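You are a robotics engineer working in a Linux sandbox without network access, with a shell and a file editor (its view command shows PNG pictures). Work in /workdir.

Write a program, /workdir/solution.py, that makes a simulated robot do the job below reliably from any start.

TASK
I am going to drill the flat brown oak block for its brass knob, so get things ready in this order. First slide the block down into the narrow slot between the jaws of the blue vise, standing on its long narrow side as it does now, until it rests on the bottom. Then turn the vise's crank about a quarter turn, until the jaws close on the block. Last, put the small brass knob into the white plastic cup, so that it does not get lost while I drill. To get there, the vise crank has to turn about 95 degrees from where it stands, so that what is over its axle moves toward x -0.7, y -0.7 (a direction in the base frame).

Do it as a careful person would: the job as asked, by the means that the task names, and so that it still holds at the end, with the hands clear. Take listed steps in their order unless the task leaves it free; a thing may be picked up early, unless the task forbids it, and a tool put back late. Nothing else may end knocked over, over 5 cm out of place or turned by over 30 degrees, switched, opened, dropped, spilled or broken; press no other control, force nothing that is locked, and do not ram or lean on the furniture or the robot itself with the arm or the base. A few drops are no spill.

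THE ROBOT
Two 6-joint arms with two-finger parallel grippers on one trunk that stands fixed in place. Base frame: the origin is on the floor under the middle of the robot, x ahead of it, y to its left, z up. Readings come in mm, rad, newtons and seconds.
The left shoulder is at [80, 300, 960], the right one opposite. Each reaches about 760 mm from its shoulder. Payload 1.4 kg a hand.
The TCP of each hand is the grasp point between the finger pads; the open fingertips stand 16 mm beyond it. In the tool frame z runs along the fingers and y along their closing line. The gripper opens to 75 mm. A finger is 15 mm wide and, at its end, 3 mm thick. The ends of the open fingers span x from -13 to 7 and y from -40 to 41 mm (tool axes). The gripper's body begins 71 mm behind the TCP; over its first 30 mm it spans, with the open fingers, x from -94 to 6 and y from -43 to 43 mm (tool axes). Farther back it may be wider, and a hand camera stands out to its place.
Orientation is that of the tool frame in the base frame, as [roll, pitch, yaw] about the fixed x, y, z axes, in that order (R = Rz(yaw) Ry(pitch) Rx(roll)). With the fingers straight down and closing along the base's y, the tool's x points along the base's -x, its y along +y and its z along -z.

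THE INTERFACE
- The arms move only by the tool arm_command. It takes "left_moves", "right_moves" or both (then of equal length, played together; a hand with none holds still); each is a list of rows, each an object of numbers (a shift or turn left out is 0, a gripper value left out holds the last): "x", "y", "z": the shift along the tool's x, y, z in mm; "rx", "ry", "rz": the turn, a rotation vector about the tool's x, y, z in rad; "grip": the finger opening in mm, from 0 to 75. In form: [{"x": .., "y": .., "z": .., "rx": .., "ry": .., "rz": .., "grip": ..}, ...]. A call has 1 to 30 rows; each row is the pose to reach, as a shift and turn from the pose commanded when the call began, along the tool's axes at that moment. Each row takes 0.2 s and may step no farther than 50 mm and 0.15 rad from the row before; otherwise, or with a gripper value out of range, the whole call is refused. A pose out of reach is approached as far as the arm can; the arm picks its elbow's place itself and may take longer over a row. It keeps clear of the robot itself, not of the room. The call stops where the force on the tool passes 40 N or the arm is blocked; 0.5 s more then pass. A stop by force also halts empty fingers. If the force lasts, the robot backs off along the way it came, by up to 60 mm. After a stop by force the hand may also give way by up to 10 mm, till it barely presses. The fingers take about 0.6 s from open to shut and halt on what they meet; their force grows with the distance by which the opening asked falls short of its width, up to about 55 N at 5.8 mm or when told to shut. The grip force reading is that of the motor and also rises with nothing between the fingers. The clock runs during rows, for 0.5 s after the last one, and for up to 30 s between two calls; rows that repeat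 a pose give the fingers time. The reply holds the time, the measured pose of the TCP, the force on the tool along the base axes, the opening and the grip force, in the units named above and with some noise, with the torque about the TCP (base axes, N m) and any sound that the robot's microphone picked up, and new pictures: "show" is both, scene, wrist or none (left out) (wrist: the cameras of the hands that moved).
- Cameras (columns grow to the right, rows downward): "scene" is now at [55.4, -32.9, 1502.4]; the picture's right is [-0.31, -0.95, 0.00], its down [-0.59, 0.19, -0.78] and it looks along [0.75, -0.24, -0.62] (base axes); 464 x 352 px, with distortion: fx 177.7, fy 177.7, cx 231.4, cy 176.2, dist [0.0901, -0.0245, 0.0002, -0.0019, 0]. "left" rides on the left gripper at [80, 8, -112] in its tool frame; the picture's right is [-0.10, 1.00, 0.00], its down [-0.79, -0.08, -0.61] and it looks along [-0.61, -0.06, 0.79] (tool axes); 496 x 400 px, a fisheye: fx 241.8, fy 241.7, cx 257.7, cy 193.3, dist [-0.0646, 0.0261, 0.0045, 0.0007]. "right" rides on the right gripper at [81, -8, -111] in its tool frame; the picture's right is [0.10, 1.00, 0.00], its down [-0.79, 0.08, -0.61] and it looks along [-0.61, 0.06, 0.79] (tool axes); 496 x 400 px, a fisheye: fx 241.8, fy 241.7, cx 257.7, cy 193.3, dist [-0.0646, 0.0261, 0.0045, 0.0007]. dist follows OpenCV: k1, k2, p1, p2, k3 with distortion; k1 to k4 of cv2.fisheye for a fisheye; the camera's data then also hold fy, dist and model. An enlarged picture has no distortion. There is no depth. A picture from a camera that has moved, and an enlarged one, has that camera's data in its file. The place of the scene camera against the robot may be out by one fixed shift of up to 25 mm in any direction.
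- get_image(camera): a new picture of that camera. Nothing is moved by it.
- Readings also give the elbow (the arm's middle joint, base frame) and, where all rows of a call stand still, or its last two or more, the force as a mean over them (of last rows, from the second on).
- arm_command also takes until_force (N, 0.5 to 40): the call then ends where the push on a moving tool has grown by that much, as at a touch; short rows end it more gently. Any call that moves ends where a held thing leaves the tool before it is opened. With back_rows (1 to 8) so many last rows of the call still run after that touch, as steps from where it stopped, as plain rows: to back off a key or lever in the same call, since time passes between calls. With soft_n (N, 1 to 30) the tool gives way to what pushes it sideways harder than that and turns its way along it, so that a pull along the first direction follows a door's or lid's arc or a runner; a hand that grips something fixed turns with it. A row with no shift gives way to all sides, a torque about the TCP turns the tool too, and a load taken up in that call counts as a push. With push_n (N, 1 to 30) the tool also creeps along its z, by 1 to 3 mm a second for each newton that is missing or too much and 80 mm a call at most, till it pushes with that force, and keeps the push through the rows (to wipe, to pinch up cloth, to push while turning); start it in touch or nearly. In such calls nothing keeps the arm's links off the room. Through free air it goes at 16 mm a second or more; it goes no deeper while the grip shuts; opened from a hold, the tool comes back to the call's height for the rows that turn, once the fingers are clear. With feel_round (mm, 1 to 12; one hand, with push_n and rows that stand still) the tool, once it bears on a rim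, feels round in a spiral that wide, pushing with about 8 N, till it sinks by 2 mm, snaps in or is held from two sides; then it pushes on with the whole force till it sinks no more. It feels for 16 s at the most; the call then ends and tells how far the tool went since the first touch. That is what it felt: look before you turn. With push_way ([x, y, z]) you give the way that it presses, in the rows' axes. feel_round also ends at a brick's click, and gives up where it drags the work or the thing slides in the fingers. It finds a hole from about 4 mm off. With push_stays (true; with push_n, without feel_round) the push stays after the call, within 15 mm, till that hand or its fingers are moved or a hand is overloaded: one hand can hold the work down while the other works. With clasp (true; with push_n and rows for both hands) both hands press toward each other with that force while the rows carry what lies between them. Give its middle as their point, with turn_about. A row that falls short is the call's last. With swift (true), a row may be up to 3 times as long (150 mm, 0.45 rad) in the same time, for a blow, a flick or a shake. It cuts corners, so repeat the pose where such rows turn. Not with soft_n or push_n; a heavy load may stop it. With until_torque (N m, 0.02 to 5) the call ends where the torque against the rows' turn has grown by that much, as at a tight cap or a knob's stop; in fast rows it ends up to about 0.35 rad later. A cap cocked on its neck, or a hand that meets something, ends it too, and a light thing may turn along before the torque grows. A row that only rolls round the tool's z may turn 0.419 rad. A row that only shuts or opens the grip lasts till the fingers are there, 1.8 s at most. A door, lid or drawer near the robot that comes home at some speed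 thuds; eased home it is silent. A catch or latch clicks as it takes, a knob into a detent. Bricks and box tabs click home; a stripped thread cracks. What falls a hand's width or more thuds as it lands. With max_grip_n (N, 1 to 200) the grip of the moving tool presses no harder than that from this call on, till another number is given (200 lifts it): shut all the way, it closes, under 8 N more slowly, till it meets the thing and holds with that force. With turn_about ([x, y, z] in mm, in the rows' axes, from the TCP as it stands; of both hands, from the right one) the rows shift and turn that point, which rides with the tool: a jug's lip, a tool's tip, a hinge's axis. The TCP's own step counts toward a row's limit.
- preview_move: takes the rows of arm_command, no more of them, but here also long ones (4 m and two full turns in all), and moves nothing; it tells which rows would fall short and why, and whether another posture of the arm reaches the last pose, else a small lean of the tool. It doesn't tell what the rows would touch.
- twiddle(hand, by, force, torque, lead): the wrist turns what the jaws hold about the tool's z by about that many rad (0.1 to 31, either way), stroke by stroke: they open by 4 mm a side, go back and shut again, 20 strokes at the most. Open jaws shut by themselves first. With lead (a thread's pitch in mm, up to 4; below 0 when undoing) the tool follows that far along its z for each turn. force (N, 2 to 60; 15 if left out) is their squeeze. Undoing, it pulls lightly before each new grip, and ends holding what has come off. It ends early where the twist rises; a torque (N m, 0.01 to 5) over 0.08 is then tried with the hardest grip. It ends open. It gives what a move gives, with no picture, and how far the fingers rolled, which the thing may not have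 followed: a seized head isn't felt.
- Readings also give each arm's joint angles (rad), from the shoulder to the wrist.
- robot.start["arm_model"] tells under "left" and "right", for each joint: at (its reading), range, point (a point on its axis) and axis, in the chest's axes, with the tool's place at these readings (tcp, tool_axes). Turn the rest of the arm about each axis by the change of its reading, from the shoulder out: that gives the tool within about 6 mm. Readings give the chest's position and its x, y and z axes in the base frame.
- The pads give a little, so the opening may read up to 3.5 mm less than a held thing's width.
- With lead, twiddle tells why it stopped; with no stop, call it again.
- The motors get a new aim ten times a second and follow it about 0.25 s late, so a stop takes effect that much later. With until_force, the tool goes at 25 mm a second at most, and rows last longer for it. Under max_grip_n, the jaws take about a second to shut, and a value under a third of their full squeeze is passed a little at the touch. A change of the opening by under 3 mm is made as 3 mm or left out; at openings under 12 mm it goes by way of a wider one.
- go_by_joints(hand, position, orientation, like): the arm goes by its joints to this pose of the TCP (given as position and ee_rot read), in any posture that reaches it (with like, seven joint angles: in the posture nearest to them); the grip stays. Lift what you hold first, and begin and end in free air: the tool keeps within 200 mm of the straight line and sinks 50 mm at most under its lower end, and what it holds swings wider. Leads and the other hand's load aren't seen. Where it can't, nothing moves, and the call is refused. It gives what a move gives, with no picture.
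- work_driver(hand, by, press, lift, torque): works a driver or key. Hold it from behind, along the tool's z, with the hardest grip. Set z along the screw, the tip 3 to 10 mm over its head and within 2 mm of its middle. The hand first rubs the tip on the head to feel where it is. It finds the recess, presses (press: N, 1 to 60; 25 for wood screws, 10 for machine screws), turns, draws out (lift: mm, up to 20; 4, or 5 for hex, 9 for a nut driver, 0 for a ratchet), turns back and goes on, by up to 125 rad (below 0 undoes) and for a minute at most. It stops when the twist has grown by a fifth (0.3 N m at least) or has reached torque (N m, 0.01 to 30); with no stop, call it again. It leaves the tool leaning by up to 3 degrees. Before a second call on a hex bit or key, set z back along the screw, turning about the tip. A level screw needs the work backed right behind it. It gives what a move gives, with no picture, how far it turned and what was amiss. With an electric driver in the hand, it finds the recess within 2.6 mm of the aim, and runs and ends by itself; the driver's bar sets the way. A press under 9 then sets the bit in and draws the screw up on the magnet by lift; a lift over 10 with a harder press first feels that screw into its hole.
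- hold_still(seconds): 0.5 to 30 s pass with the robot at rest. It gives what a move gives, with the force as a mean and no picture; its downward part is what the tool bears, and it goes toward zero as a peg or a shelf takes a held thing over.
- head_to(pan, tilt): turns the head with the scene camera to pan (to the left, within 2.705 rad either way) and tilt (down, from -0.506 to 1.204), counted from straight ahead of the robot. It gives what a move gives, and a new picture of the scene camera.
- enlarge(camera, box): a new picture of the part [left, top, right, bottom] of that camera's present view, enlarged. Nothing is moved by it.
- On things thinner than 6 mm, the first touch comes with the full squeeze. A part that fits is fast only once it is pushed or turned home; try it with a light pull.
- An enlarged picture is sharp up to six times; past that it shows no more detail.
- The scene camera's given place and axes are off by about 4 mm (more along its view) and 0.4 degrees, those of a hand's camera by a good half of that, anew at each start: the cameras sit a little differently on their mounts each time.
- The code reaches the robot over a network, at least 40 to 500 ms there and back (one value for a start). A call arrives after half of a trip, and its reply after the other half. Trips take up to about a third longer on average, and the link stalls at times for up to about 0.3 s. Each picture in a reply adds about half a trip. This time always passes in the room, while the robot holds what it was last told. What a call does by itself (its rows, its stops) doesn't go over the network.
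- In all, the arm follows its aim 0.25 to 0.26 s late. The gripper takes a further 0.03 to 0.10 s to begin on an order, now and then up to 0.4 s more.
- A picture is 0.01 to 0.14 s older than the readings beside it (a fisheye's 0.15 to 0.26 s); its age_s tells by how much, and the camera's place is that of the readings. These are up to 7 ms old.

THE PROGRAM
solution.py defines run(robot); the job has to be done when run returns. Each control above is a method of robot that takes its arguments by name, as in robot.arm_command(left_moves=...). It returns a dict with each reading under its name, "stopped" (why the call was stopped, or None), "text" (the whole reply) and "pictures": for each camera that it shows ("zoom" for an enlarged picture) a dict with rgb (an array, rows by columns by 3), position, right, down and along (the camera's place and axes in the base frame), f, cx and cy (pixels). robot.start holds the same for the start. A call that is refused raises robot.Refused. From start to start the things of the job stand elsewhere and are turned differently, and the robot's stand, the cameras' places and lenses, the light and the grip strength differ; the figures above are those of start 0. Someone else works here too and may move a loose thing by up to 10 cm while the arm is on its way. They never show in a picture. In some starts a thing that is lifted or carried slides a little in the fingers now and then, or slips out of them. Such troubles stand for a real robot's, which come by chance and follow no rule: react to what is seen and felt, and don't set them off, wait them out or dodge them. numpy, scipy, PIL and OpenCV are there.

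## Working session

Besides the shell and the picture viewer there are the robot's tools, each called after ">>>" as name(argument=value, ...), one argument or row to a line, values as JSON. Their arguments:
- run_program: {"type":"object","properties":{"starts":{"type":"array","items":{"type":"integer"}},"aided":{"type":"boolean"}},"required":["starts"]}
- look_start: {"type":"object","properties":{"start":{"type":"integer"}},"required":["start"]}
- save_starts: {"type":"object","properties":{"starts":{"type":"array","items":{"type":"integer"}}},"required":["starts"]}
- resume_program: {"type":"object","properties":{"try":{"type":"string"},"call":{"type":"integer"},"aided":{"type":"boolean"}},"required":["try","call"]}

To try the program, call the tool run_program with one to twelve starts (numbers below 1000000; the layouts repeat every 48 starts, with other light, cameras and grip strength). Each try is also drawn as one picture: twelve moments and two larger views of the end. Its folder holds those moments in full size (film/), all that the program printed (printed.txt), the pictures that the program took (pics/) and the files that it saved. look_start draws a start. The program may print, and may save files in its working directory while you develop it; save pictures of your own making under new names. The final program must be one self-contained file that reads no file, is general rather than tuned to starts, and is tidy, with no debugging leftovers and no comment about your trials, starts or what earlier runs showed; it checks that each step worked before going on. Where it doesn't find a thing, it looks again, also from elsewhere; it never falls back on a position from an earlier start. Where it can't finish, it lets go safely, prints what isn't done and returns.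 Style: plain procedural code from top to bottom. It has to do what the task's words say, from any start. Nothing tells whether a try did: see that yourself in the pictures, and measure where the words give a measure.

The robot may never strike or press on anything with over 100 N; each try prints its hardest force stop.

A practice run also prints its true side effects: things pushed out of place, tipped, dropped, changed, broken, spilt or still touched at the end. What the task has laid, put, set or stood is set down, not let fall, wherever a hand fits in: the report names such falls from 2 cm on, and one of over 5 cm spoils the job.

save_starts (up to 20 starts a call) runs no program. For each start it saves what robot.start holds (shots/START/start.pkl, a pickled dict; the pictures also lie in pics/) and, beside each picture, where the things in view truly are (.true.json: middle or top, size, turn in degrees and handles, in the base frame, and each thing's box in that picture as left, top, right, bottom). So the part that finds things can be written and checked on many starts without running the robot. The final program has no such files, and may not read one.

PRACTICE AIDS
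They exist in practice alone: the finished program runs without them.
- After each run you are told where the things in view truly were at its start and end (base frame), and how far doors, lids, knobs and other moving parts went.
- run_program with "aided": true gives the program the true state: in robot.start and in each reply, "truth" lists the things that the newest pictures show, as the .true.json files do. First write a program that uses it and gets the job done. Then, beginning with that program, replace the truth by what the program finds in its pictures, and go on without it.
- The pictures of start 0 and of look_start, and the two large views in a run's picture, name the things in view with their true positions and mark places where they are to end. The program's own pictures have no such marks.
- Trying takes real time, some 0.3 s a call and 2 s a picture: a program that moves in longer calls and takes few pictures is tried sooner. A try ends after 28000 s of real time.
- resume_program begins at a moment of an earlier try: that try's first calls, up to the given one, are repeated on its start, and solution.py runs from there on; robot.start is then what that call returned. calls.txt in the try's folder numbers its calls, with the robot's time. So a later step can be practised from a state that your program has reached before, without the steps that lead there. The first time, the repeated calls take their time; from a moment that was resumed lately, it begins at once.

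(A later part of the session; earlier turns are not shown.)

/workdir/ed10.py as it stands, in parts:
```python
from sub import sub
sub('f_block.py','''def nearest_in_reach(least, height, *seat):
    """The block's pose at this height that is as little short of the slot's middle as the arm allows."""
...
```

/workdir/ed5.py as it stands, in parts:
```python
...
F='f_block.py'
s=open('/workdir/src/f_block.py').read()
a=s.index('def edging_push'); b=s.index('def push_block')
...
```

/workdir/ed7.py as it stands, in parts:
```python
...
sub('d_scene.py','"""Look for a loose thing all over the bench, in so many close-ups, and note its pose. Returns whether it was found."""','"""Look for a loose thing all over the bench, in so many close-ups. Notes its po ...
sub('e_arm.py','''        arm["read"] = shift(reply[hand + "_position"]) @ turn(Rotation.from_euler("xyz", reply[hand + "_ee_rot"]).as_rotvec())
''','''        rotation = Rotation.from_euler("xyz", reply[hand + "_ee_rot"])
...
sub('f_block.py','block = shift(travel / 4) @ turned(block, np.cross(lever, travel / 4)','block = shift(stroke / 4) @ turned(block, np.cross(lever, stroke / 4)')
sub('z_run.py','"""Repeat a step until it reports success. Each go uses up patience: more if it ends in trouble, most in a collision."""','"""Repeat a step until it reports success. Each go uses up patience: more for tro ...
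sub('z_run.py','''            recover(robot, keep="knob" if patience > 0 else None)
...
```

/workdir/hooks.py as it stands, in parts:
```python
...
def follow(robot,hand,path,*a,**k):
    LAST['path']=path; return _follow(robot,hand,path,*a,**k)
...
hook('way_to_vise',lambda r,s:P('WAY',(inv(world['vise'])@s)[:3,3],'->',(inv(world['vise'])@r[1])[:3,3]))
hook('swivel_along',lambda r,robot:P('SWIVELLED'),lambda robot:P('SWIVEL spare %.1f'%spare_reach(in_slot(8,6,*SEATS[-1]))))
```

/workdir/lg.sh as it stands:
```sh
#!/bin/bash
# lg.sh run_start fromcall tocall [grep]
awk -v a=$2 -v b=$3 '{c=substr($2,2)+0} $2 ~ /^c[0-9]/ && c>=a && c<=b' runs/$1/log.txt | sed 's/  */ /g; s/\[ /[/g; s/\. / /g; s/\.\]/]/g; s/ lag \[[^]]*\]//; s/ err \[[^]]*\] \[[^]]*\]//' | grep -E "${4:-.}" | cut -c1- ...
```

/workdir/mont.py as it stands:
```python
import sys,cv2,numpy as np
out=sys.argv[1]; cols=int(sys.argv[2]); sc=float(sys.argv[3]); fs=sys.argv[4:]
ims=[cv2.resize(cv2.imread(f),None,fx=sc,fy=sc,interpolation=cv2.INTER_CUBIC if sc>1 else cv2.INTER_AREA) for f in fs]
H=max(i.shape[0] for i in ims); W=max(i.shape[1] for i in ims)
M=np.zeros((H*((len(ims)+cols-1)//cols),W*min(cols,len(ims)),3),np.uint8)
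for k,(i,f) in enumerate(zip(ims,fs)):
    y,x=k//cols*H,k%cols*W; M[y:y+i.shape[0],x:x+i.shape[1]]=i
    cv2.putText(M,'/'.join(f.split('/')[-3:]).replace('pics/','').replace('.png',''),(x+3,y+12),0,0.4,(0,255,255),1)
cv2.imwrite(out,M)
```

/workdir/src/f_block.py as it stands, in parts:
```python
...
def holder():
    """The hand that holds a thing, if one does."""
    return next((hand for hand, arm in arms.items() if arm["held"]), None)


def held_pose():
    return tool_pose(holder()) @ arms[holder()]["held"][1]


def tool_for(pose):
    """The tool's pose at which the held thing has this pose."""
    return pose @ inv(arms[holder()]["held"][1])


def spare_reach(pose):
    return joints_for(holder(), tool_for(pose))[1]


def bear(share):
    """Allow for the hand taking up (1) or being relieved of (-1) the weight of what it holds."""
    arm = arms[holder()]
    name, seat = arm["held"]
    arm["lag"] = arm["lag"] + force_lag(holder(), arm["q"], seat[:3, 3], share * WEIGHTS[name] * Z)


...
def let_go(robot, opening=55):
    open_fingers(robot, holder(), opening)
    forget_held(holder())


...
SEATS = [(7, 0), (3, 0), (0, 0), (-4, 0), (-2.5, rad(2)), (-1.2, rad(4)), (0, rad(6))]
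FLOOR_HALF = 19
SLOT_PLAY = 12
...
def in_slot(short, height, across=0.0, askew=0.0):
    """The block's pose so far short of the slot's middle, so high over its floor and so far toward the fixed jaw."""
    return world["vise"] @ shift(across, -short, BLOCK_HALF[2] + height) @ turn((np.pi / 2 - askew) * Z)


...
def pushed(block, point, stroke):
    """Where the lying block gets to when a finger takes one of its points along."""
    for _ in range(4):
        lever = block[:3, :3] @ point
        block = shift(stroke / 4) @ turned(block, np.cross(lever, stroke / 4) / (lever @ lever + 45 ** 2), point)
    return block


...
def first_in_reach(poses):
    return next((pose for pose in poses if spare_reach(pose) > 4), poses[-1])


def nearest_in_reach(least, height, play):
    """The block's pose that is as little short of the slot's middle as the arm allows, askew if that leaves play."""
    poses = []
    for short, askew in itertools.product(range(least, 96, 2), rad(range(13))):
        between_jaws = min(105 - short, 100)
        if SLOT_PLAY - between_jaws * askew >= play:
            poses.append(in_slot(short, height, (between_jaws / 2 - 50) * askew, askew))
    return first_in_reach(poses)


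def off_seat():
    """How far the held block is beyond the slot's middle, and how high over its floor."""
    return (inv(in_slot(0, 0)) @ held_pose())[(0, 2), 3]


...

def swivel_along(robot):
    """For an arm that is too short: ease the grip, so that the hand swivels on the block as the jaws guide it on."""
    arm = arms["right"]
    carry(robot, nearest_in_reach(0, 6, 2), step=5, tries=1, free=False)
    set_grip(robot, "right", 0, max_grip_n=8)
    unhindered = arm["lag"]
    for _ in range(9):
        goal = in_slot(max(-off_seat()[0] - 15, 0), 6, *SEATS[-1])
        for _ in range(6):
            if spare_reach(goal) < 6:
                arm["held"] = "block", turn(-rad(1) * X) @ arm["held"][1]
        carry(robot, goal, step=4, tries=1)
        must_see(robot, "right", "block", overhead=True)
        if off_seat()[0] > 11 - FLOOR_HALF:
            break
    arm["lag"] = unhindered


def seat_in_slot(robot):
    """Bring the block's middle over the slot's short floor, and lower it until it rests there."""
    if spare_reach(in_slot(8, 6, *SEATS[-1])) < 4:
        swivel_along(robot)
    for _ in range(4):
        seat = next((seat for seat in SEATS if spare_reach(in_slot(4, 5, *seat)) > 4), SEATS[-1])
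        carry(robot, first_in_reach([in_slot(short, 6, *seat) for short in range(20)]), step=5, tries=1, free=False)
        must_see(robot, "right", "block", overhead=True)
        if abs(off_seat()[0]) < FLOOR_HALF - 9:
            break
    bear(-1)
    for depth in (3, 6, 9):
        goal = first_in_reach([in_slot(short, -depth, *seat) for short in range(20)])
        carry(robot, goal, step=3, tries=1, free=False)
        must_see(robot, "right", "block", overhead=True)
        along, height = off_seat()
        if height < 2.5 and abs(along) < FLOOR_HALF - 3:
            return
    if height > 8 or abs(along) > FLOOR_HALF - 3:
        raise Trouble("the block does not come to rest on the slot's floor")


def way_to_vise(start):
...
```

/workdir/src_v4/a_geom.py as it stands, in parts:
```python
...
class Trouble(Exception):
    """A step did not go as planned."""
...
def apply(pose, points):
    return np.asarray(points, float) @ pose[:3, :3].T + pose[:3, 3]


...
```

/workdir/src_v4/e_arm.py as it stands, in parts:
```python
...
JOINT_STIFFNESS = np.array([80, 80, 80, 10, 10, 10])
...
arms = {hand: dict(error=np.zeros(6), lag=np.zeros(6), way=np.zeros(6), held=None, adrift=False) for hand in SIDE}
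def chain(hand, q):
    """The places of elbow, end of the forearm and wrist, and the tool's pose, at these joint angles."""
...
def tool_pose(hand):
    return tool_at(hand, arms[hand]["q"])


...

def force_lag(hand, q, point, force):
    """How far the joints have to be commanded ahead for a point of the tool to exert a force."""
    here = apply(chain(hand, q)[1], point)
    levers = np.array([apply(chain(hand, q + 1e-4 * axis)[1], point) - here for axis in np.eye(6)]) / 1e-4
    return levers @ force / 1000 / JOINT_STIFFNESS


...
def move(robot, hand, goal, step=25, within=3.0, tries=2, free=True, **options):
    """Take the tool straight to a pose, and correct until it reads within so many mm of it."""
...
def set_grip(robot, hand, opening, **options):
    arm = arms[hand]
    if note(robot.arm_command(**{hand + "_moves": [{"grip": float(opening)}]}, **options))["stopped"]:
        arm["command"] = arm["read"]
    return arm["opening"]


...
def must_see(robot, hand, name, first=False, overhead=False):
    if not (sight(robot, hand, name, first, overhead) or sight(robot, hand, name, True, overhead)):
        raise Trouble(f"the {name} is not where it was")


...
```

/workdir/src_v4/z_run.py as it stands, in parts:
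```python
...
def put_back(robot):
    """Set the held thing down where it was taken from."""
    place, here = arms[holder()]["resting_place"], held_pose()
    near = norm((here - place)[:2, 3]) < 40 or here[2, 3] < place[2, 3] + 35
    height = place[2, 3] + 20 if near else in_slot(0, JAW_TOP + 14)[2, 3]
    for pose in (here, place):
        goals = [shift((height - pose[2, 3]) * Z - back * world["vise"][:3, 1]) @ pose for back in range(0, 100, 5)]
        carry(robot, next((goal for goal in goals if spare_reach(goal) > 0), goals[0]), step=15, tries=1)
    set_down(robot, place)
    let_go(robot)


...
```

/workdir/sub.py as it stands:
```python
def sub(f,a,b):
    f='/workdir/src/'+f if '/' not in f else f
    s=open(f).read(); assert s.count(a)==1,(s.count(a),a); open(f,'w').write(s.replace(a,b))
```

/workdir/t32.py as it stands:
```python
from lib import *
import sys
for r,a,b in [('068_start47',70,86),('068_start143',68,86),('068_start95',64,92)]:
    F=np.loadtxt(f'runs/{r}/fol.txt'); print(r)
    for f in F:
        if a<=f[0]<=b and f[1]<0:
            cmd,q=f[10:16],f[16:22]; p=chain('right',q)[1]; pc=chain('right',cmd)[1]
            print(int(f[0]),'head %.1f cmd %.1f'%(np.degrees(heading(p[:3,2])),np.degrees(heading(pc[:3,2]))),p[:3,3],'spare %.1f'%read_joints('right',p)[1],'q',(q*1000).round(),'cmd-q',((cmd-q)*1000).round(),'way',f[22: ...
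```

View /workdir/m.png

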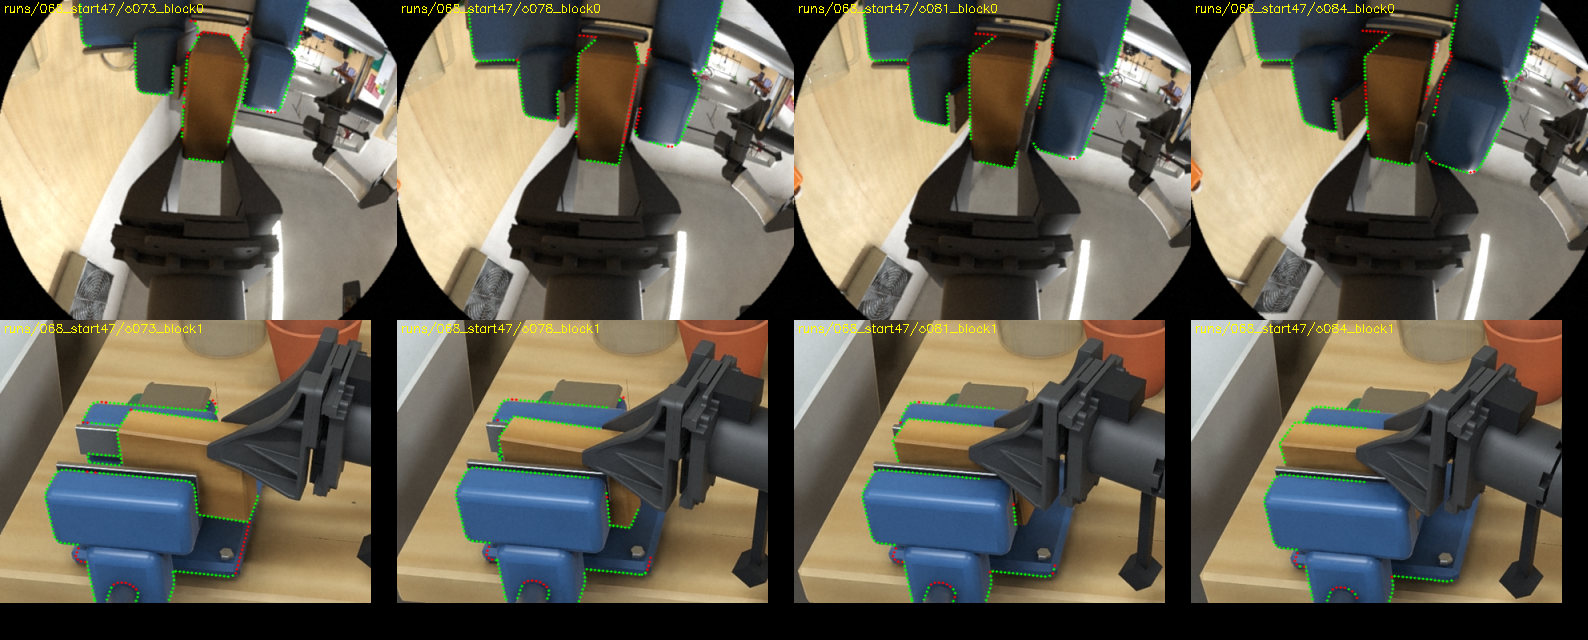

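```bash
cd /workdir; cat > ed11.py <<'EOF'
from sub import sub
import re
s=open('src/f_block.py').read()
a=s.index('def nearest_in_reach'); b=s.index('def off_seat')
s=s[:a]+'''def askew_in_slot(short, height, play):
    """Like in_slot, with the block's near end so far toward the arm as leaves this play between the jaws."""
    between_jaws = min(105 - short, 100)
    askew = (SLOT_PLAY - play) / between_jaws
    return in_slot(short, height, (between_jaws / 2 - 50) * askew, askew)


def nearest_in_reach(least, height, play):
    """The block's pose that is as little short of the slot's middle as the arm allows, askew if need be."""
    choices = itertools.product(range(least, 94, 2), np.linspace(SLOT_PLAY, play, 5))
    return first_in_reach([askew_in_slot(short, height, left) for short, left in choices])


'''+s[b:]
a=s.index('def swivel_along'); b=s.index('    for _ in range(4):\n        seat = next')
s=s[:a]+'''def swivel_into_seat(robot):
    """Like seat_in_slot, for an arm at full stretch: only its swing and its wrist move.

    Once the block's far end is over the floor the grip is eased, so that the hand swivels while the jaws guide it.
    """
    arm, joints = arms["right"], np.eye(6)[[0, 3, 4]]
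    unhindered = arm["lag"]
    for _ in range(10):
        along, height = off_seat()
        if along > 9 - FLOOR_HALF and height < 4:
            break
        if along > -52:
            set_grip(robot, "right", 0, max_grip_n=8)
        goal = tool_for(askew_in_slot(max(-along - 11, 4), 2, play=1))
        turns = np.linalg.solve((joints @ levers("right", arm["q"])).T, (goal - tool_pose("right"))[:3, 3]) @ joints
        follow(robot, "right", [arm["q"] + share * turns for share in (0.25, 0.5, 0.75, 1)])
        must_see(robot, "right", "block", first=True, overhead=True)
    arm["lag"] = unhindered
    bear(-1)


def seat_in_slot(robot):
    """Bring the block's middle over the slot's short floor, and lower it until it rests there."""
'''+s[b:]
open('src/f_block.py','w').write(s)
sub('f_block.py','''            return
    if height > 8 or abs(along) > FLOOR_HALF - 3:
        raise Trouble("the block does not come to rest on the slot's floor")
''','''            break
''')
sub('f_block.py','''    seat_in_slot(robot)
    let_go(robot)
''','''    if spare_reach(in_slot(8, 6, *SEATS[-1])) > 4:
        seat_in_slot(robot)
    else:
        swivel_into_seat(robot)
    along, height = off_seat()
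    if height > 8 or abs(along) > FLOOR_HALF - 3:
        raise Trouble("the block does not come to rest on the slot's floor")
    let_go(robot)
''')
sub('e_arm.py','''def force_lag(hand, q, point, force):
    """How far the joints have to be commanded ahead for a point of the tool to exert a force."""
    here = apply(chain(hand, q)[1], point)
    levers = np.array([apply(chain(hand, q + 1e-4 * axis)[1], point) - here for axis in np.eye(6)]) / 1e-4
    return levers @ force / 1000 / JOINT_STIFFNESS
''','''def levers(hand, q, point=(0, 0, 0)):
    """How far a point of the tool moves for a turn of each joint."""
    here = apply(chain(hand, q)[1], point)
    return np.array([apply(chain(hand, q + 1e-4 * axis)[1], point) - here for axis in np.eye(6)]) / 1e-4


def force_lag(hand, q, point, force):
    """How far the joints have to be commanded ahead for a point of the tool to exert a force."""
    return levers(hand, q, point) @ force / 1000 / JOINT_STIFFNESS
''')
sub('z_run.py','''    place, here = arms[holder()]["resting_place"], held_pose()
''','''    set_grip(robot, holder(), 0, max_grip_n=200)
    place, here = arms[holder()]["resting_place"], held_pose()
''')
EOF
python3 ed11.py; sed -i "s/hook('swivel_along'/hook('swivel_into_seat'/" hooks.py; grep -n "levers" src/*.py; ./build.sh
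```

```text
src/e_arm.py:90:def levers(hand, q, point=(0, 0, 0)):
src/e_arm.py:98:    return levers(hand, q, point) @ force / 1000 / JOINT_STIFFNESS
src/f_block.py:320:        turns = np.linalg.solve((joints @ levers("right", arm["q"])).T, (goal - tool_pose("right"))[:3, 3]) @ joints
1703 solution.py
```

>>> run_program(
  starts=[47,95,143,191,4,24],
  aided=true,
)

```text
start 47: the program ran to its end; ended at 216 s after 177 calls; force stops 0; side effects: none; picture: runs/069_start47/film.png
truly, at the start (base frame, mm): oak block middle [628.0, -39.0, 917.0], turned -89.0 degrees; vise jaws top [614.0, 220.0, 958.0], turned -90.0 degrees; vise crank middle [463.0, 220.0, 960.0], turned to 0.0 degrees (shut 0.0, open 360.0); cabinet knob middle [628.0, -341.0, 893.0], turned 175.0 degrees; oil measuring cup middle [782.0, -114.0, 930.0], turned 56.0 degrees; vise jaw middle [569.0, 220.0, 968.0], slid to 0.0 (shut 0.0, open 42.0); drive sprocket middle [730.0, -374.0, 886.0], turned 90.0 degrees; sponge middle [784.0, 271.0, 896.0]; drive sprocket middle [730.0, -514.0, 886.0], turned 90.0 degrees
truly, at the end (base frame, mm): oak block middle [614.0, 208.0, 995.0], turned -96.0 degrees; vise crank middle [465.0, 190.0, 926.0], turned to 97.6 degrees (shut 0.0, open 360.0); cabinet knob middle [800.0, -110.0, 897.0], turned -177.0 degrees; oil measuring cup middle [786.0, -113.0, 930.0], turned 57.0 degrees
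truly, parts that move: vise crank turns from 0 (shut) to 360 (open) degrees: 0 at the start, 0 to 97.6 on the way, 97.6 at the end; vise jaw slides from 0 (shut) to 42 (open) mm: 0 at the start, 0 to 1.2 on the way, 1.2 at the end; rag cabinet top drawer slides from 0 (shut) to 392 (open) mm: -0 at the start, -0 to -0 on the way, -0 at the end; spray bottle trigger turns from 0 (shut) to 20 (open) degrees: -0 at the start, -0 to -0 on the way, -0 at the end
Done.
t 215 calls 177

start 95: the program ran to its end; ended at 127 s after 148 calls; force stops 0; side effects: none; picture: runs/069_start95/film.png
truly, at the start (base frame, mm): oak block middle [628.0, -39.0, 917.0], turned -89.0 degrees; vise jaws top [614.0, 220.0, 958.0], turned -90.0 degrees; vise crank middle [463.0, 220.0, 960.0], turned to 0.0 degrees (shut 0.0, open 360.0); cabinet knob middle [628.0, -341.0, 893.0], turned 175.0 degrees; oil measuring cup middle [782.0, -114.0, 930.0], turned 56.0 degrees; vise jaw middle [569.0, 220.0, 968.0], slid to 0.0 (shut 0.0, open 42.0); drive sprocket middle [730.0, -374.0, 886.0], turned 90.0 degrees; sponge middle [784.0, 271.0, 896.0]; drive sprocket middle [730.0, -514.0, 886.0], turned 90.0 degrees
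truly, at the end (base frame, mm): oak block middle [667.0, 54.0, 895.0], turned 134.0 degrees; vise jaws top [614.0, 220.0, 958.0], turned -90.0 degrees; vise crank middle [463.0, 220.0, 960.0], turned to -0.0 degrees (shut 0.0, open 360.0); cabinet knob middle [628.0, -341.0, 893.0], turned 175.0 degrees; oil measuring cup middle [782.0, -114.0, 930.0], turned 56.0 degrees
truly, parts that move: vise crank turns from 0 (shut) to 360 (open) degrees: 0 at the start, 0 to 0 on the way, -0 at the end; vise jaw slides from 0 (shut) to 42 (open) mm: 0 at the start, 0 to 0 on the way, -0 at the end; rag cabinet top drawer slides from 0 (shut) to 392 (open) mm: -0 at the start, -0 to -0 on the way, -0 at the end
Trouble: the block can't be reached where it is
Trouble: the block can't be reached where it is
Trouble: the block can't be reached where it is
Trouble: the block can't be reached where it is
Trouble: the block can't be reached where it is
Trouble: the block can't be reached where it is
Trouble: the block can't be reached where it is
Not done: the block is not in the vise, the crank is not turned, the knob is not in the cup.
t 104 calls 148

start 143: the program ran to its end; ended at 302 s after 272 calls; force stops 0; side effects: none; picture: runs/069_start143/film.png
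truly, at the start (base frame, mm): oak block middle [628.0, -39.0, 917.0], turned -89.0 degrees; vise jaws top [614.0, 220.0, 958.0], turned -90.0 degrees; vise crank middle [463.0, 220.0, 960.0], turned to 0.0 degrees (shut 0.0, open 360.0); cabinet knob middle [628.0, -341.0, 893.0], turned 175.0 degrees; oil measuring cup middle [782.0, -114.0, 930.0], turned 56.0 degrees; vise jaw middle [569.0, 220.0, 968.0], slid to 0.0 (shut 0.0, open 42.0); drive sprocket middle [730.0, -374.0, 886.0], turned 90.0 degrees; sponge middle [784.0, 271.0, 896.0]; drive sprocket middle [730.0, -514.0, 886.0], turned 90.0 degrees
truly, at the end (base frame, mm): oak block middle [633.0, 104.0, 895.0], turned 4.0 degrees; vise jaws top [614.0, 220.0, 958.0], turned -90.0 degrees; vise crank middle [463.0, 220.0, 960.0], turned to -0.0 degrees (shut 0.0, open 360.0); cabinet knob middle [628.0, -341.0, 893.0], turned 175.0 degrees; oil measuring cup middle [782.0, -114.0, 930.0], turned 56.0 degrees
truly, parts that move: vise crank turns from 0 (shut) to 360 (open) degrees: 0 at the start, 0 to 0 on the way, -0 at the end; vise jaw slides from 0 (shut) to 42 (open) mm: 0 at the start, 0 to 0 on the way, -0 at the end; rag cabinet top drawer slides from 0 (shut) to 392 (open) mm: -0 at the start, -0 to -0 on the way, -0 at the end; rag cabinet second drawer slides from 0 (shut) to 392 (open) mm: 0 at the start, 0 to 0 on the way, 0 at the end
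Trouble: the block does not come to rest on the slot's floor
112.9 c124 SLIP block 54.7 s after grip [   9.3 -143.4  145.9] yaw -21.1 tilt 4.2 | true [  15. -154.  -63.] yaw 74 tilt 90
While clearing the hands: the block has slipped out of the fingers
Trouble: the block can't be reached where it is
Trouble: the block can't be reached where it is
Trouble: the block can't be reached where it is
Trouble: the block can't be reached where it is
Not done: the block is not in the vise, the crank is not turned, the knob is not in the cup.
t 287 calls 272 112.9 c124 STOP row 6 (right hand): the held thing left the tool; the comma

start 191: the program ran to its end; ended at 211 s after 169 calls; force stops 0; side effects: none; picture: runs/069_start191/film.png
truly, at the start (base frame, mm): oak block middle [628.0, -39.0, 917.0], turned -89.0 degrees; vise jaws top [614.0, 220.0, 958.0], turned -90.0 degrees; vise crank middle [463.0, 220.0, 960.0], turned to 0.0 degrees (shut 0.0, open 360.0); cabinet knob middle [628.0, -341.0, 893.0], turned 175.0 degrees; oil measuring cup middle [782.0, -114.0, 930.0], turned 56.0 degrees; vise jaw middle [569.0, 220.0, 968.0], slid to 0.0 (shut 0.0, open 42.0); drive sprocket middle [730.0, -374.0, 886.0], turned 90.0 degrees; sponge middle [784.0, 271.0, 896.0]; drive sprocket middle [730.0, -514.0, 886.0], turned 90.0 degrees
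truly, at the end (base frame, mm): oak block middle [614.0, 210.0, 995.0], turned -95.0 degrees; vise crank middle [465.0, 190.0, 926.0], turned to 98.7 degrees (shut 0.0, open 360.0); cabinet knob middle [806.0, -110.0, 897.0], turned -170.0 degrees; oil measuring cup middle [789.0, -112.0, 930.0], turned 58.0 degrees
truly, parts that move: vise crank turns from 0 (shut) to 360 (open) degrees: 0 at the start, 0 to 98.8 on the way, 98.7 at the end; vise jaw slides from 0 (shut) to 42 (open) mm: 0 at the start, 0 to 1.3 on the way, 1.3 at the end; rag cabinet top drawer slides from 0 (shut) to 392 (open) mm: -0 at the start, -0 to -0 on the way, -0 at the end; spray bottle trigger turns from 0 (shut) to 20 (open) degrees: -0 at the start, -0 to -0 on the way, -0 at the end
Done.
t 209 calls 169

start 4: the program ran to its end; ended at 221 s after 176 calls; force stops 0; side effects: none; picture: runs/069_start4/film.png
truly, at the start (base frame, mm): oak block middle [590.0, 99.0, 917.0], turned 167.0 degrees; vise jaws top [564.0, 270.0, 958.0], turned -90.0 degrees; vise crank middle [413.0, 270.0, 960.0], turned to 0.0 degrees (shut 0.0, open 360.0); cabinet knob middle [678.0, -190.0, 893.0], turned -132.0 degrees; oil measuring cup middle [662.0, -76.0, 930.0], turned -163.0 degrees; vise jaw middle [519.0, 270.0, 968.0], slid to 0.0 (shut 0.0, open 42.0); drive sprocket middle [680.0, -326.0, 886.0], turned 90.0 degrees; drive sprocket middle [680.0, -466.0, 886.0], turned 90.0 degrees
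truly, at the end (base frame, mm): oak block middle [565.0, 271.0, 995.0], turned -94.0 degrees; vise crank middle [415.0, 240.0, 926.0], turned to 97.5 degrees (shut 0.0, open 360.0); cabinet knob middle [678.0, -64.0, 898.0], turned -21.0 degrees; oil measuring cup middle [670.0, -75.0, 930.0], turned -163.0 degrees; vise jaw middle [521.0, 270.0, 968.0], slid to 1.2 (shut 0.0, open 42.0)
truly, parts that move: vise crank turns from 0 (shut) to 360 (open) degrees: 0 at the start, -0.5 to 97.5 on the way, 97.5 at the end; vise jaw slides from 0 (shut) to 42 (open) mm: 0 at the start, 0 to 1.2 on the way, 1.2 at the end; rag cabinet top drawer slides from 0 (shut) to 392 (open) mm: -0 at the start, -0 to -0 on the way, -0 at the end; spray bottle trigger turns from 0 (shut) to 20 (open) degrees: -0 at the start, -0 to -0 on the way, -0 at the end; rag cabinet second drawer slides from 0 (shut) to 392 (open) mm: 0 at the start, 0 to 0 on the way, 0 at the end
Trouble: the knob is not where it was
Done.
t 220 calls 176

start 24: the program ran to its end; ended at 398 s after 495 calls; force stops 0; side effects: oak block on the floor; picture: runs/069_start24/film.png
truly, at the start (base frame, mm): oak block middle [570.0, -21.0, 917.0], turned 90.0 degrees; vise jaws top [564.0, 270.0, 958.0], turned -90.0 degrees; vise crank middle [413.0, 270.0, 960.0], turned to 0.0 degrees (shut 0.0, open 360.0); cabinet knob middle [583.0, -131.0, 893.0], turned -176.0 degrees; oil measuring cup middle [751.0, -198.0, 930.0], turned -95.0 degrees; vise jaw middle [519.0, 270.0, 968.0], slid to 0.0 (shut 0.0, open 42.0); drive sprocket middle [680.0, -321.0, 886.0], turned 90.0 degrees; drive sprocket middle [680.0, -461.0, 886.0], turned 90.0 degrees; sponge middle [734.0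, 321.0, 896.0]
truly, at the end (base frame, mm): oak block middle [286.0, -37.0, 15.0], turned 72.0 degrees; vise jaws top [564.0, 270.0, 958.0], turned -90.0 degrees; vise crank middle [413.0, 270.0, 960.0], turned to 0.0 degrees (shut 0.0, open 360.0); cabinet knob middle [583.0, -131.0, 893.0], turned -176.0 degrees; oil measuring cup middle [751.0, -198.0, 930.0], turned -95.0 degrees; vise jaw middle [519.0, 270.0, 968.0], slid to 0.0 (shut 0.0, open 42.0)
truly, parts that move: vise crank turns from 0 (shut) to 360 (open) degrees: 0 at the start, 0 to 0 on the way, 0 at the end; vise jaw slides from 0 (shut) to 42 (open) mm: 0 at the start, 0 to 0 on the way, 0 at the end; rag cabinet top drawer slides from 0 (shut) to 392 (open) mm: -0 at the start, -0 to -0 on the way, -0 at the end; rag cabinet second drawer slides from 0 (shut) to 392 (open) mm: 0 at the start, 0 to 0 on the way, 0 at the end
106.3 c100 SLIP block 2.4 s after grip [  30. -241.   54.] yaw -70.0 tilt 3.6 | true [-226. -364. -897.] yaw -42 tilt 5
Trouble: the block has slipped out of the fingers
Trouble: the block is not to be seen
Trouble: the block is not to be seen
Trouble: the block is not to be seen
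Trouble: the block is not to be seen
Trouble: the block is not to be seen
Trouble: the block is not to be seen
Not done: the block is not in the vise, the crank is not turned, the knob is not in the cup.
t 398 calls 495 106.3 c100 STOP row 6 (right hand): the held thing left the tool; the comma
```

```bash
cd /workdir; for s in 47 95 143 191; do echo == $s; ./lg.sh 069_start$s 60 125 | sed -n '/SWIVEL spare/,/inslot/p' | grep -v "grip 0" | cut -c1-160; done; ./lg.sh 069_start24 60 101 | cut -c1-160
```

```text
== 47
 78.0 c76 SWIVEL spare -10.1
 81.6 c80 sight block sup 0.84 0.88 0.98 0.79 d [0.5 -1.8 -3 ] S0 [-2.4 -32.5 38.5] yaw -7.2 tilt 2.6 | true [-2 -32 39] yaw -8 tilt 3 op 29.9
 84.7 c84 sight block sup 0.86 0.84 0.98 0.80 d [0.1 -0.7 -0.2] S2 [-2 -27.9 40.2] yaw -6.7 tilt 3.2 | true [-2 -28 41] yaw -8 tilt 4 op 30.2
 88.0 c88 sight block sup 0.81 0.81 0.97 0.82 d [0.6 0.1 1 ] S3 [-1.3 -21.3 40.7] yaw -6.1 tilt 3.9 | true [-1 -21 41] yaw -7 tilt 5 op 31.1
 91.8 c92 sight block sup 0.83 0.83 0.99 0.82 d [-0.2 1.2 1.2] S3 [-0.4 -15.2 39.1] yaw -6.9 tilt 4.5 | true [-1 -15 40] yaw -7 tilt 4 op 32.6
 95.4 c96 sight block sup 0.87 0.83 0.97 0.83 d [0.5 0.1 -0.6] S2 [-0 -10.7 38.6] yaw -6.7 tilt 4.6 | true [0 -10 40] yaw -7 tilt 3 op 34.0
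 99.1 c100 sight block sup 0.73 0.86 0.99 0.83 d [-1.8 1 1.1] S2 [-0.5 -8.1 38.8] yaw -6.1 tilt 4.7 | true [0 -8 40] yaw -7 tilt 4 op 35.5
 99.1 c100 SWIVELLED
100.9 c101 grip 55 -> 55.3
100.9 c101 released
109.8 c103 travel right 29 room 53 53 342
109.8 c104 inslot True 0.99 [2.2 -10.5 34.2] yaw -6.4 tilt 0.0 | true [0 -12 37] yaw -7 tilt 0
== 95
 73.5 c71 SWIVEL spare -4.4
 77.0 c75 sight block sup 0.85 0.85 0.99 0.86 d [4.8 -2.9 -4.4] S5 [-2.3 -29.3 40.2] yaw -5.1 tilt 3.4 | true [-2 -29 41] yaw -7 tilt 5 op 29.7
 80.0 c79 sight block sup 0.83 0.82 0.99 0.85 d [-0.1 -0.6 0 ] S2 [-2 -25.7 41.9] yaw -5.3 tilt 5.0 | true [-2 -26 42] yaw -7 tilt 6 op 30.1
 83.5 c83 sight block sup 0.81 0.83 0.98 0.89 d [0.2 0.1 0.5] S2 [-1.7 -19.8 42.7] yaw -4.9 tilt 5.5 | true [-1 -20 43] yaw -6 tilt 7 op 30.8
 86.7 c87 sight block sup 0.79 0.82 0.99 0.89 d [1 -0.6 1.5] S2 [-1.5 -16.6 42 ] yaw -4.6 tilt 5.4 | true [-1 -16 42] yaw -6 tilt 7 op 31.5
 90.2 c91 sight block sup 0.74 0.86 0.99 0.89 d [-1.3 1.3 0.9] S2 [-1.2 -13.7 41.4] yaw -4.9 tilt 6.4 | true [-1 -13 42] yaw -6 tilt 6 op 32.5
 93.2 c95 sight block sup 0.82 0.88 0.94 0.89 d [-0.5 0.9 1 ] S2 [-0.3 -8.6 39.9] yaw -6.4 tilt 6.9 | true [0 -8 41] yaw -6 tilt 5 op 33.9
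 93.2 c95 SWIVELLED
 95.0 c96 grip 55 -> 54.9
 95.0 c96 released
103.8 c98 travel right 29 room 49 49 343
103.8 c99 inslot False 0.00 [-9.1 1.2 37.2] yaw -5.8 tilt 8.1 | true [53 -166 -63] yaw 44 tilt 90
== 143
 77.0 c81 SWIVEL spare -7.1
 79.8 c85 sight block sup 0.79 0.91 0.98 0.81 d [0.3 -1.7 0.6] S4 [-1.8 -36.8 58.6] yaw -6.7 tilt 5.1 | true [-2 -37 59] yaw -8 tilt 7 op 30.2
 83.2 c89 sight block sup 0.72 0.93 0.98 0.77 d [-2 -1.2 -2.1] S2 [-1.7 -35.5 55.7] yaw -6.1 tilt 8.2 | true [-2 -36 56] yaw -8 tilt 9 op 32.1
 86.7 c93 sight block sup 0.70 0.86 0.97 0.82 d [0.5 2.2 2.1] S4 [-1.6 -31.1 41.5] yaw -9.2 tilt 6.8 | true [-2 -32 43] yaw -9 tilt 5 op 35.1
 90.1 c97 sight block sup 0.78 0.86 0.99 0.81 d [1.3 -0.9 1.8] S1 [-1.7 -30.4 40.4] yaw -8.9 tilt 5.9 | true [-2 -31 42] yaw -9 tilt 5 op 36.5
 93.5 c101 sight block sup 0.86 0.86 0.98 0.82 d [0.8 -0.2 -0.3] S3 [-0.5 -23.8 37.5] yaw -9.1 tilt 3.9 | true [-1 -24 39] yaw -8 tilt 2 op 39.3
 96.3 c105 sight block sup 0.80 0.88 0.98 0.83 d [0.1 1 1 ] S3 [-0.6 -19 36.5] yaw -7.9 tilt 1.3 | true [-1 -19 38] yaw -8 tilt 0 op 41.2
 99.2 c109 sight block sup 0.79 0.86 0.97 0.81 d [1.4 -1.2 0.1] S1 [-1 -19 36.8] yaw -7.2 tilt 0.5 | true [-1 -19 38] yaw -8 tilt 0 op 41.8
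102.0 c113 sight block sup 0.78 0.89 0.99 0.81 d [-0 -1.4 -0.8] S1 [-1.4 -18.9 37 ] yaw -6.8 tilt 0.4 | true [-1 -19 38] yaw -8 tilt 0 op 42.0
104.8 c117 sight block sup 0.79 0.86 1.00 0.82 d [2.3 -2 1 ] S1 [-1.4 -19 37.2] yaw -6.3 tilt 0.6 | true [-1 -19 38] yaw -8 tilt 1 op 42.0
107.6 c121 sight block sup 0.82 0.87 0.99 0.83 d [-0.7 -1.1 -2.2] S0 [-1.7 -19 37.3] yaw -6.3 tilt 0.7 | true [-1 -19 38] yaw -8 tilt 1 op 42.2
107.6 c121 SWIVELLED
107.6 c121 TROUBLE in slide_into_slot the block does not come to rest on the slot's floor
111.3 c123 move [-5 -104 148] miss [1.6 11 -52.5] 5.8 F [20 14 -6]
112.9 c124 STOP stopped in row 6 (right hand): the held thing left the tool; the commanded pose is now the measured one
112.9 c124 SLIP block 54.7 s after grip [9.3 -143.4 145.9] yaw -21.1 tilt 4.2 | true [15 -154 -63] yaw 74 tilt 90
112.9 c124 TROUBLE in move the block has slipped out of the fingers
114.1 c125 grip 50 -> 50.4
== 191
 72.9 c70 SWIVEL spare -7.1
 76.6 c74 sight block sup 0.91 0.85 0.99 0.80 d [1.2 -2.1 -2.8] S3 [-2.3 -31.1 40.5] yaw -7.3 tilt 4.1 | true [-2 -31 41] yaw -8 tilt 5 op 29.9
 79.8 c78 sight block sup 0.89 0.84 0.99 0.79 d [-0.9 0.3 -0.6] S2 [-1.5 -27 41.5] yaw -7.9 tilt 5.6 | true [-2 -27 42] yaw -9 tilt 6 op 30.1
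 83.0 c82 sight block sup 0.84 0.84 0.99 0.86 d [0.3 0.9 2.5] S2 [-1 -22.9 42.1] yaw -7.9 tilt 6.9 | true [-1 -23 43] yaw -8 tilt 7 op 30.6
 86.2 c86 sight block sup 0.77 0.85 0.98 0.85 d [0.5 0.5 1.1] S2 [-0.6 -19.3 42.2] yaw -7.4 tilt 7.4 | true [-1 -19 43] yaw -8 tilt 7 op 31.8
 89.4 c90 sight block sup 0.84 0.86 0.97 0.84 d [-1.5 -0.3 0.3] S2 [-0.5 -14.1 41.7] yaw -7.3 tilt 8.0 | true [-1 -14 43] yaw -7 tilt 7 op 34.0
 93.0 c94 sight block sup 0.75 0.87 0.99 0.88 d [-1.4 1.3 -0.5] S1 [-0.7 -9.4 40.7] yaw -6.9 tilt 6.9 | true [0 -9 41] yaw -7 tilt 6 op 35.3
 93.0 c94 SWIVELLED
 94.9 c95 grip 55 -> 55.3
 94.9 c95 released
103.8 c97 travel right 29 room 65 65 340
103.8 c98 inslot True 0.99 [0.5 -9.7 35.6] yaw -5.4 tilt 0.0 | true [-1 -10 37] yaw -6 tilt 0
 61.7 c61 move [32 -279 -19] miss [-1 0 -1.5] 0.3 F [-4 -2 -0]
 61.7 c62 sight block sup 0.92 0.88 d [-0.2 0.1 -0.4] S1 [31 -281.2 -41.2] yaw -45.8 tilt 0.0 | true [29 -280 -41] yaw -46 tilt 0 op 57.6
 63.5 c64 move [33 -280 -19] miss [-0.2 -0.4 -0.5] 0.1 F [-1 0 1]
 63.5 c65 sight block sup 0.92 0.86 d [-0.4 0.6 0.5] S1 [30.9 -281.2 -41.4] yaw -45.9 tilt 0.0 | true [29 -280 -41] yaw -46 tilt 0 op 57.6
 64.8 c66 grip 0 -> 29.6
 66.0 c67 move [32 -279 2] miss [0.6 -0.2 0.6] 0.4 F [-9 -4 -5]
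 67.9 c68 move [32 -239 2] miss [0 -0.9 3.3] 0.3 F [-15 -9 -6]
 67.9 c70 sight block sup 0.96 0.91 0.97 0.87 d [0.7 3.1 -1.9] S1 [31.4 -238.2 -18.1] yaw -69.6 tilt 0.2 | true [30 -239 -16] yaw -70 tilt 0 op 29.6
 70.5 c72 move [32 -239 -14] miss [-0.3 -0.7 -4.8] 0.6 F [8 5 -1]
 71.5 c73 move [32 -239 -22] miss [-1.2 -1.2 2.7] 0.0 F [8 5 2]
 72.5 c74 grip 55 -> 54.6
 72.5 c74 released
 82.3 c77 travel right 31 room 56 56 302
 82.3 c78 inslot False 0.12 [28.8 -240.9 -42.5] yaw -70.1 tilt 0.2 | true [26 -242 -41] yaw -70 tilt 0
 82.3 c80 find cup True [189.6 -467.5 -28.9] | true [187 -468 -28]
 82.3 c82 find knob True [18.9 -399.8 -63.4] | true [19 -401 -65]
 82.3 c85 find block True [28.4 -241.1 -42.2] yaw -70.4 tilt 0.0 | true [26 -242 -41] yaw -70 tilt 0
 86.5 c86 grip 58.0 -> 57.6
 95.5 c88 travel right 38 room 315 58 73
 95.5 c89 sight block sup 0.99 0.83 d [2.6 -1.6 3.3] S4 [28.3 -242.7 -41.6] yaw -70.0 tilt 0.0 | true [26 -242 -41] yaw -70 tilt 0 op 57.6
 96.9 c90 move [-55 -273 -7] miss [-0.4 -0.7 1.6] 0.4 F [-4 -3 3]
 96.9 c91 sight block sup 0.89 0.83 d [-1.3 0.7 -0.3] S3 [28.6 -243.1 -41.2] yaw -69.8 tilt 0.0 | true [26 -242 -41] yaw -70 tilt 0 op 57.6
100.3 c94 move [-13 -258 -10] miss [0.1 1.1 0.3] 0.2 F [1 1 -1]
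100.3 c95 sight block sup 0.98 0.87 d [-0.5 0.7 -3.2] S2 [28.5 -242.2 -40.3] yaw -70.0 tilt 0.0 | true [26 -242 -41] yaw -70 tilt 0 op 57.6
102.2 c97 move [-13 -257 -9] miss [-0.2 0 0.9] 0.3 F [-0 0 -2]
102.2 c98 sight block sup 0.96 0.87 d [-0.1 0.4 -0.9] S1 [28.5 -241.7 -40.1] yaw -70.2 tilt 0.0 | true [26 -242 -41] yaw -70 tilt 0 op 57.6
103.9 c99 grip 0 -> 29.3
103.9 c99 WAY [28.5 -241.7 -40.1] -> [45 -125 29.5]
106.3 c100 STOP stopped in row 6 (right hand): the held thing left the tool; the commanded pose is now the measured one
106.3 c100 SLIP block 2.4 s after grip [30 -241 54] yaw -70.0 tilt 3.6 | true [-226 -364 -897] yaw -42 tilt 5
106.3 c100 TROUBLE in move the block has slipped out of the fingers
107.5 c101 grip 50 -> 49.9
```

```bash
cd /workdir; sed -i "s/for r,a,b in .*/for r,a,b in [('069_start47',72,103),('069_start95',68,98),('069_start143',76,122)]:/" t32.py; python3 t32.py | cut -c1-150; for s in 47 95 143; do grep -E "sight block" runs/069_start$s/log.txt | tail -12 | sed 's/.*\(c[0-9]*\) sight.*err/\1/' | cut -c1-50 | head -12 | tr '\n' ';' | sed 's/  */ /g'; echo; done; python3 mont.py m.png 4 0.8 runs/069_start95/o075_block0.png runs/069_start95/o095_block0.png runs/069_start143/o085_block0.png runs/069_start143/o109_block0.png runs/069_start95/o075_block1.png runs/069_start95/o095_block1.png runs/069_start143/o085_block1.png runs/069_start143/o109_block1.png
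```

```text
069_start47
73 head 81.1 cmd 81.1 [ 608.5  145.2 1052.8] spare 5.5 q [ 485. 1227.  532. -386.  649.  213.] cmd-q [  2.  10. -21. -29.   8.  -6.] way [ 1.   1.  -0
74 head 81.5 cmd 81.5 [ 610.6  145.6 1042.1] spare 3.7 q [ 483. 1267.  480. -354.  639.  209.] cmd-q [  2.  -6.  -3. -32.   5.  -0.] way [ 0.5  1.  -1
78 head 79.6 cmd 79.2 [ 608.9  155.8 1034. ] spare 4.4 q [ 504. 1262.  501. -333.  691.  211.] cmd-q [  5.  -1. -24.  -1.  13.   2.] way [ 1.   1.  -1
82 head 78.0 cmd 77.0 [ 608.9  162.4 1038.6] spare 3.4 q [ 518. 1267.  469. -297.  731.  209.] cmd-q [ 13.  -6.   6. -25.  34.   4.] way [ 1.   1.  -1
86 head 76.2 cmd 74.8 [ 609.1  170.8 1038.7] spare 3.4 q [ 536. 1269.  469. -300.  782.  206.] cmd-q [15. -6.  6. -9. 40.  7.] way [ 1.   1.  -1.   1.
90 head 73.9 cmd 72.4 [ 609.6  178.9 1038.5] spare 3.9 q [ 555. 1262.  487. -311.  840.  197.] cmd-q [ 17.   1. -12.  28.  42.  16.] way [ 1.   1.  -1
94 head 71.8 cmd 70.0 [ 609.6  185.1 1039. ] spare 3.9 q [ 571. 1258.  485. -291.  892.  197.] cmd-q [ 21.   5. -10.  25.  51.  16.] way [ 1.   1.  -1
98 head 70.3 cmd 69.1 [ 610.6  187.9 1038.1] spare 3.6 q [ 579. 1260.  475. -269.  925.  202.] cmd-q [22.  3.  2. 10. 43. 11.] way [ 1.   1.  -1.   1.
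102 head 69.5 cmd 69.7 [ 582.7  126.4 1040.1] spare 57.1 q [ 515.  871. 1190. -569.  874.  206.] cmd-q [ -5. -23.  23. -19.  -6.   9.] way [-1. -1.  1
103 head -50.7 cmd -52.0 [ 231.3 -519.1 1050.1] spare 34.2 q [-913.  -65. 1600. 1292. 1562.    2.] cmd-q [ -5. -10.   9.   5.   5. -11.] way [-1. -1. 
069_start95
68 head 81.8 cmd 81.6 [ 608.5  149.5 1041. ] spare 5.6 q [ 487. 1302.  534. -614.  660.  347.] cmd-q [  2.  -3. -18. -26.  14.   4.] way [ 1.  1.  1. 
69 head 81.7 cmd 81.4 [ 611.1  147.8 1050.7] spare 3.4 q [ 483. 1321.  469. -585.  661.  354.] cmd-q [  0. -15.   3. -32.  14.   4.] way [-0.  1. -1. 
73 head 80.0 cmd 79.5 [ 609.5  157.5 1038.7] spare 3.6 q [ 501. 1321.  476. -522.  698.  361.] cmd-q [  5. -11.  -7.  -9.  18.   3.] way [ 1.  1. -1. 
77 head 78.7 cmd 78.0 [ 610.4  162.6 1040.3] spare 2.8 q [ 511. 1330.  447. -489.  728.  356.] cmd-q [ 16. -18.  22. -30.  33.   8.] way [ 1.  1. -1. 
81 head 77.1 cmd 76.5 [ 610.2  170.4 1042.2] spare 2.3 q [ 527. 1333.  428. -457.  771.  353.] cmd-q [ 17. -21.  41. -25.  27.  11.] way [ 1.  1. -1. 
85 head 76.0 cmd 75.1 [ 609.5  175.4 1041.2] spare 2.9 q [ 538. 1325.  452. -473.  801.  353.] cmd-q [ 23. -13.  17.  33.  34.  11.] way [ 1.  1. -1. 
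89 head 74.0 cmd 73.7 [ 610.4  179.2 1040.6] spare 3.0 q [ 548. 1311.  457. -424.  840.  351.] cmd-q [30.  1. 12. 21. 32. 13.] way [ 1.  1. -1.  1.  1
93 head 72.5 cmd 72.8 [ 609.8  185.3 1040.1] spare 3.0 q [ 562. 1309.  456. -407.  878.  346.] cmd-q [29.  3. 13. 34. 20. 18.] way [ 1.  1. -1.  1.  1
97 head 71.8 cmd 72.4 [ 582.9  121.4 1036.7] spare 57.9 q [ 490.  927. 1197. -750.  817.  380.] cmd-q [ -1. -20.   5.  -0. -10.   3.] way [-1. -1.  1.
98 head -50.4 cmd -51.1 [ 231.  -517.3 1053.9] spare 31.6 q [-908.  -66. 1585. 1309. 1562.   -9.] cmd-q [-6. -6.  6.  7.  2. -5.] way [-1. -1.  1.  1.
069_start143
78 head 80.9 cmd 80.8 [ 609.6  145.5 1032. ] spare 5.7 q [ 485. 1244.  538. -347.  649.  204.] cmd-q [  4. -33. -21. -11.   9.  -5.] way [ 1. -1.  1. 
79 head 81.0 cmd 81.4 [ 608.9  145.  1050. ] spare 4.1 q [ 485. 1237.  494. -316.  648.  197.] cmd-q [  4. -36.  -4. -39.   5.   1.] way [ 1.  -1.  -1
83 head 77.7 cmd 77.5 [ 608.2  150.5 1053.5] spare 3.8 q [ 503. 1208.  483. -192.  719.  182.] cmd-q [ 11.  -7. -21.  23.  14.  16.] way [ 1. -1. -1. 
87 head 74.3 cmd 74.6 [ 608.6  154.5 1051.2] spare 3.3 q [ 520. 1192.  468.  -84.  794.  169.] cmd-q [17.  9. -6. 44. 12. 29.] way [ 1. -1. -1.  1.  1
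91 head 71.7 cmd 72.1 [ 605.5  158.9 1036.7] spare 2.3 q [ 539. 1199.  431.   51.  862.  168.] cmd-q [21.  2. 31. 23. 16. 30.] way [ 1. -1. -1.  1.  1
95 head 69.7 cmd 69.4 [ 605.6  161.4 1034.9] spare 1.8 q [ 550. 1203.  407.   98.  909.  173.] cmd-q [30. -2. 55.  5. 41. 25.] way [ 1. -1. -1.  1.  1
99 head 66.1 cmd 66.4 [ 606.2  170.1 1032. ] spare 2.6 q [ 576. 1187.  442.   84.  998.  180.] cmd-q [27. 14. 20. 37. 28. 18.] way [ 1. -1. -1.  1.  1
103 head 63.6 cmd 63.5 [ 607.5  175.5 1030.2] spare 2.7 q [ 593. 1187.  445.   82. 1058.  178.] cmd-q [33. 14. 18. 23. 38. 20.] way [ 1. -1. -1. -1.  
107 head 62.6 cmd 60.0 [ 606.1  177.8 1031.3] spare 3.0 q [ 602. 1176.  457.   86. 1084.  175.] cmd-q [ 52.  27.   1.   7. 100.  23.] way [ 1. -1. -1.
111 head 62.0 cmd 56.0 [ 606.1  178.6 1030.5] spare 2.7 q [ 607. 1180.  443.  105. 1100.  157.] cmd-q [ 79.  23.  15. -31. 182.  41.] way [ 1. -1. -1.
115 head 61.9 cmd 56.2 [ 604.7  180.6 1030.1] spare 2.6 q [ 613. 1180.  440.  112. 1108.  141.] cmd-q [106.  23.  18. -57. 203.  57.] way [ 1. -1. -1.
119 head 61.9 cmd 57.3 [ 603.9  181.7 1031.2] spare 2.6 q [ 616. 1178.  440.  113. 1112.  133.] cmd-q [134.  25.  18. -77. 210.  64.] way [ 1. -1. -1.
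c53 [ 9.7 -4.7 -2.8] [-3.1 -2.6 1.7] [ 31.9 -261;c60 [11. -1.3 -4.6] [-1.6 -2.9 1.3] [ 48.3 -122;c64 [11.2 -1.3 -3.8] [-1.3 -3.2 1.1] [ -0.6 -79.4;c68 [10.2 -0.8 -4. ] [-1. -3.6 1.1] [ -4.7 -78.6;c72 [10.6 -2.4 -3.7] [-1. -3.9 1.3] [ -2.1 -56.8;c76 [10.6 -1.8 -5.1] [-0.7 -4. 1.6] [ -1.7 -41.5;c80 [11.1 -3.7 -8.1] [ 0. -3.8 1.5] [ -2.4 -32.5;c84 [11.2 -4.4 -8.3] [-0.3 -3.9 1.5] [ -2. -27.9;c88 [11.8 -4.3 -7.2] [-0.3 -4.1 1.5] [ -1.3 -21.3;c92 [11.6 -3.1 -6. ] [-0.9 -3.7 1.3] [ -0.4 -15.2;c96 [12.1 -3. -6.6] [-0.8 -3.6 1.3] [ -0. -10.7;c100 [10.3 -2. -5.5] [-0.6 -3.5 0.9] [-0.5 -8.1 ;
c48 [ 19. -13.3 12.4] [-3. -2.3 1.6] [ 33.5 -;c55 [ 17.3 -10. 7.5] [-1.4 -2.6 1. ] [ 46. -;c59 [ 17.3 -12. 8.2] [-1.1 -3.3 0.8] [ -1.7 -7;c63 [ 17.1 -11.8 7.2] [-1. -3.6 0.8] [ -1. -5;c67 [ 18.1 -11.5 6.3] [-0.8 -3.4 1.1] [ 1. -4;c71 [ 16.3 -10.9 7.3] [-0.2 -4.2 1. ] [ -2.3 -3;c75 [ 21. -13.8 2.9] [-0.1 -3.9 1.6] [ -2.3 -2;c79 [ 20.9 -14.3 2.9] [ 0.2 -4.1 1.7] [ -2. -2;c83 [ 21.1 -14.2 3.4] [ 0.1 -4. 1.5] [ -1.7 -1;c87 [ 22.2 -14.9 4.9] [-0.1 -4. 1.3] [ -1.5 -1;c91 [ 20.9 -13.6 5.9] [-0.2 -3.6 1. ] [ -1.2 -1;c95 [ 20.3 -12.7 6.9] [-0.4 -3.2 0.6] [-0.3 -8.;
c181 [ 8. -10.7 10.5] [-1.6 -0.9 3. ] [ 19.3 ;c185 [ 8.1 -8.7 11.2] [-1.7 -1.1 3. ] [ 18.5 -13;c189 [ 9. -9.9 13.1] [-2.3 -0.8 3.3] [ 18.2 -13;c193 [ 9.5 -11.3 14.1] [-2.4 -0.5 2.9] [ 18.4 ;c207 [ 9.2 -9.1 12.6] [-1.9 -0.6 3. ] [ 20.1 -12;c209 [ 8.9 -9.9 11.9] [-1.9 -1. 2.7] [ 19.5 -12;c213 [ 8.5 -12. 13.5] [-2.3 -0.8 2.8] [ 19.1 ;c217 [ 9.3 -10.5 13.1] [-2.6 -0.7 3.1] [ 18.5 ;c221 [11.7 -9.8 15.2] [-2.6 -0.1 3. ] [ 17.8 -12;c235 [11.2 -9.6 13.4] [-2.2 -0.4 3. ] [ 20.3 -12;c237 [10.1 -9.7 14.1] [-2.3 -0.8 2.7] [ 19.4 -12;c240 [ 9.4 -9.5 13.5] [-2.3 -0.9 2.7] [ 18.8 -12;
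```

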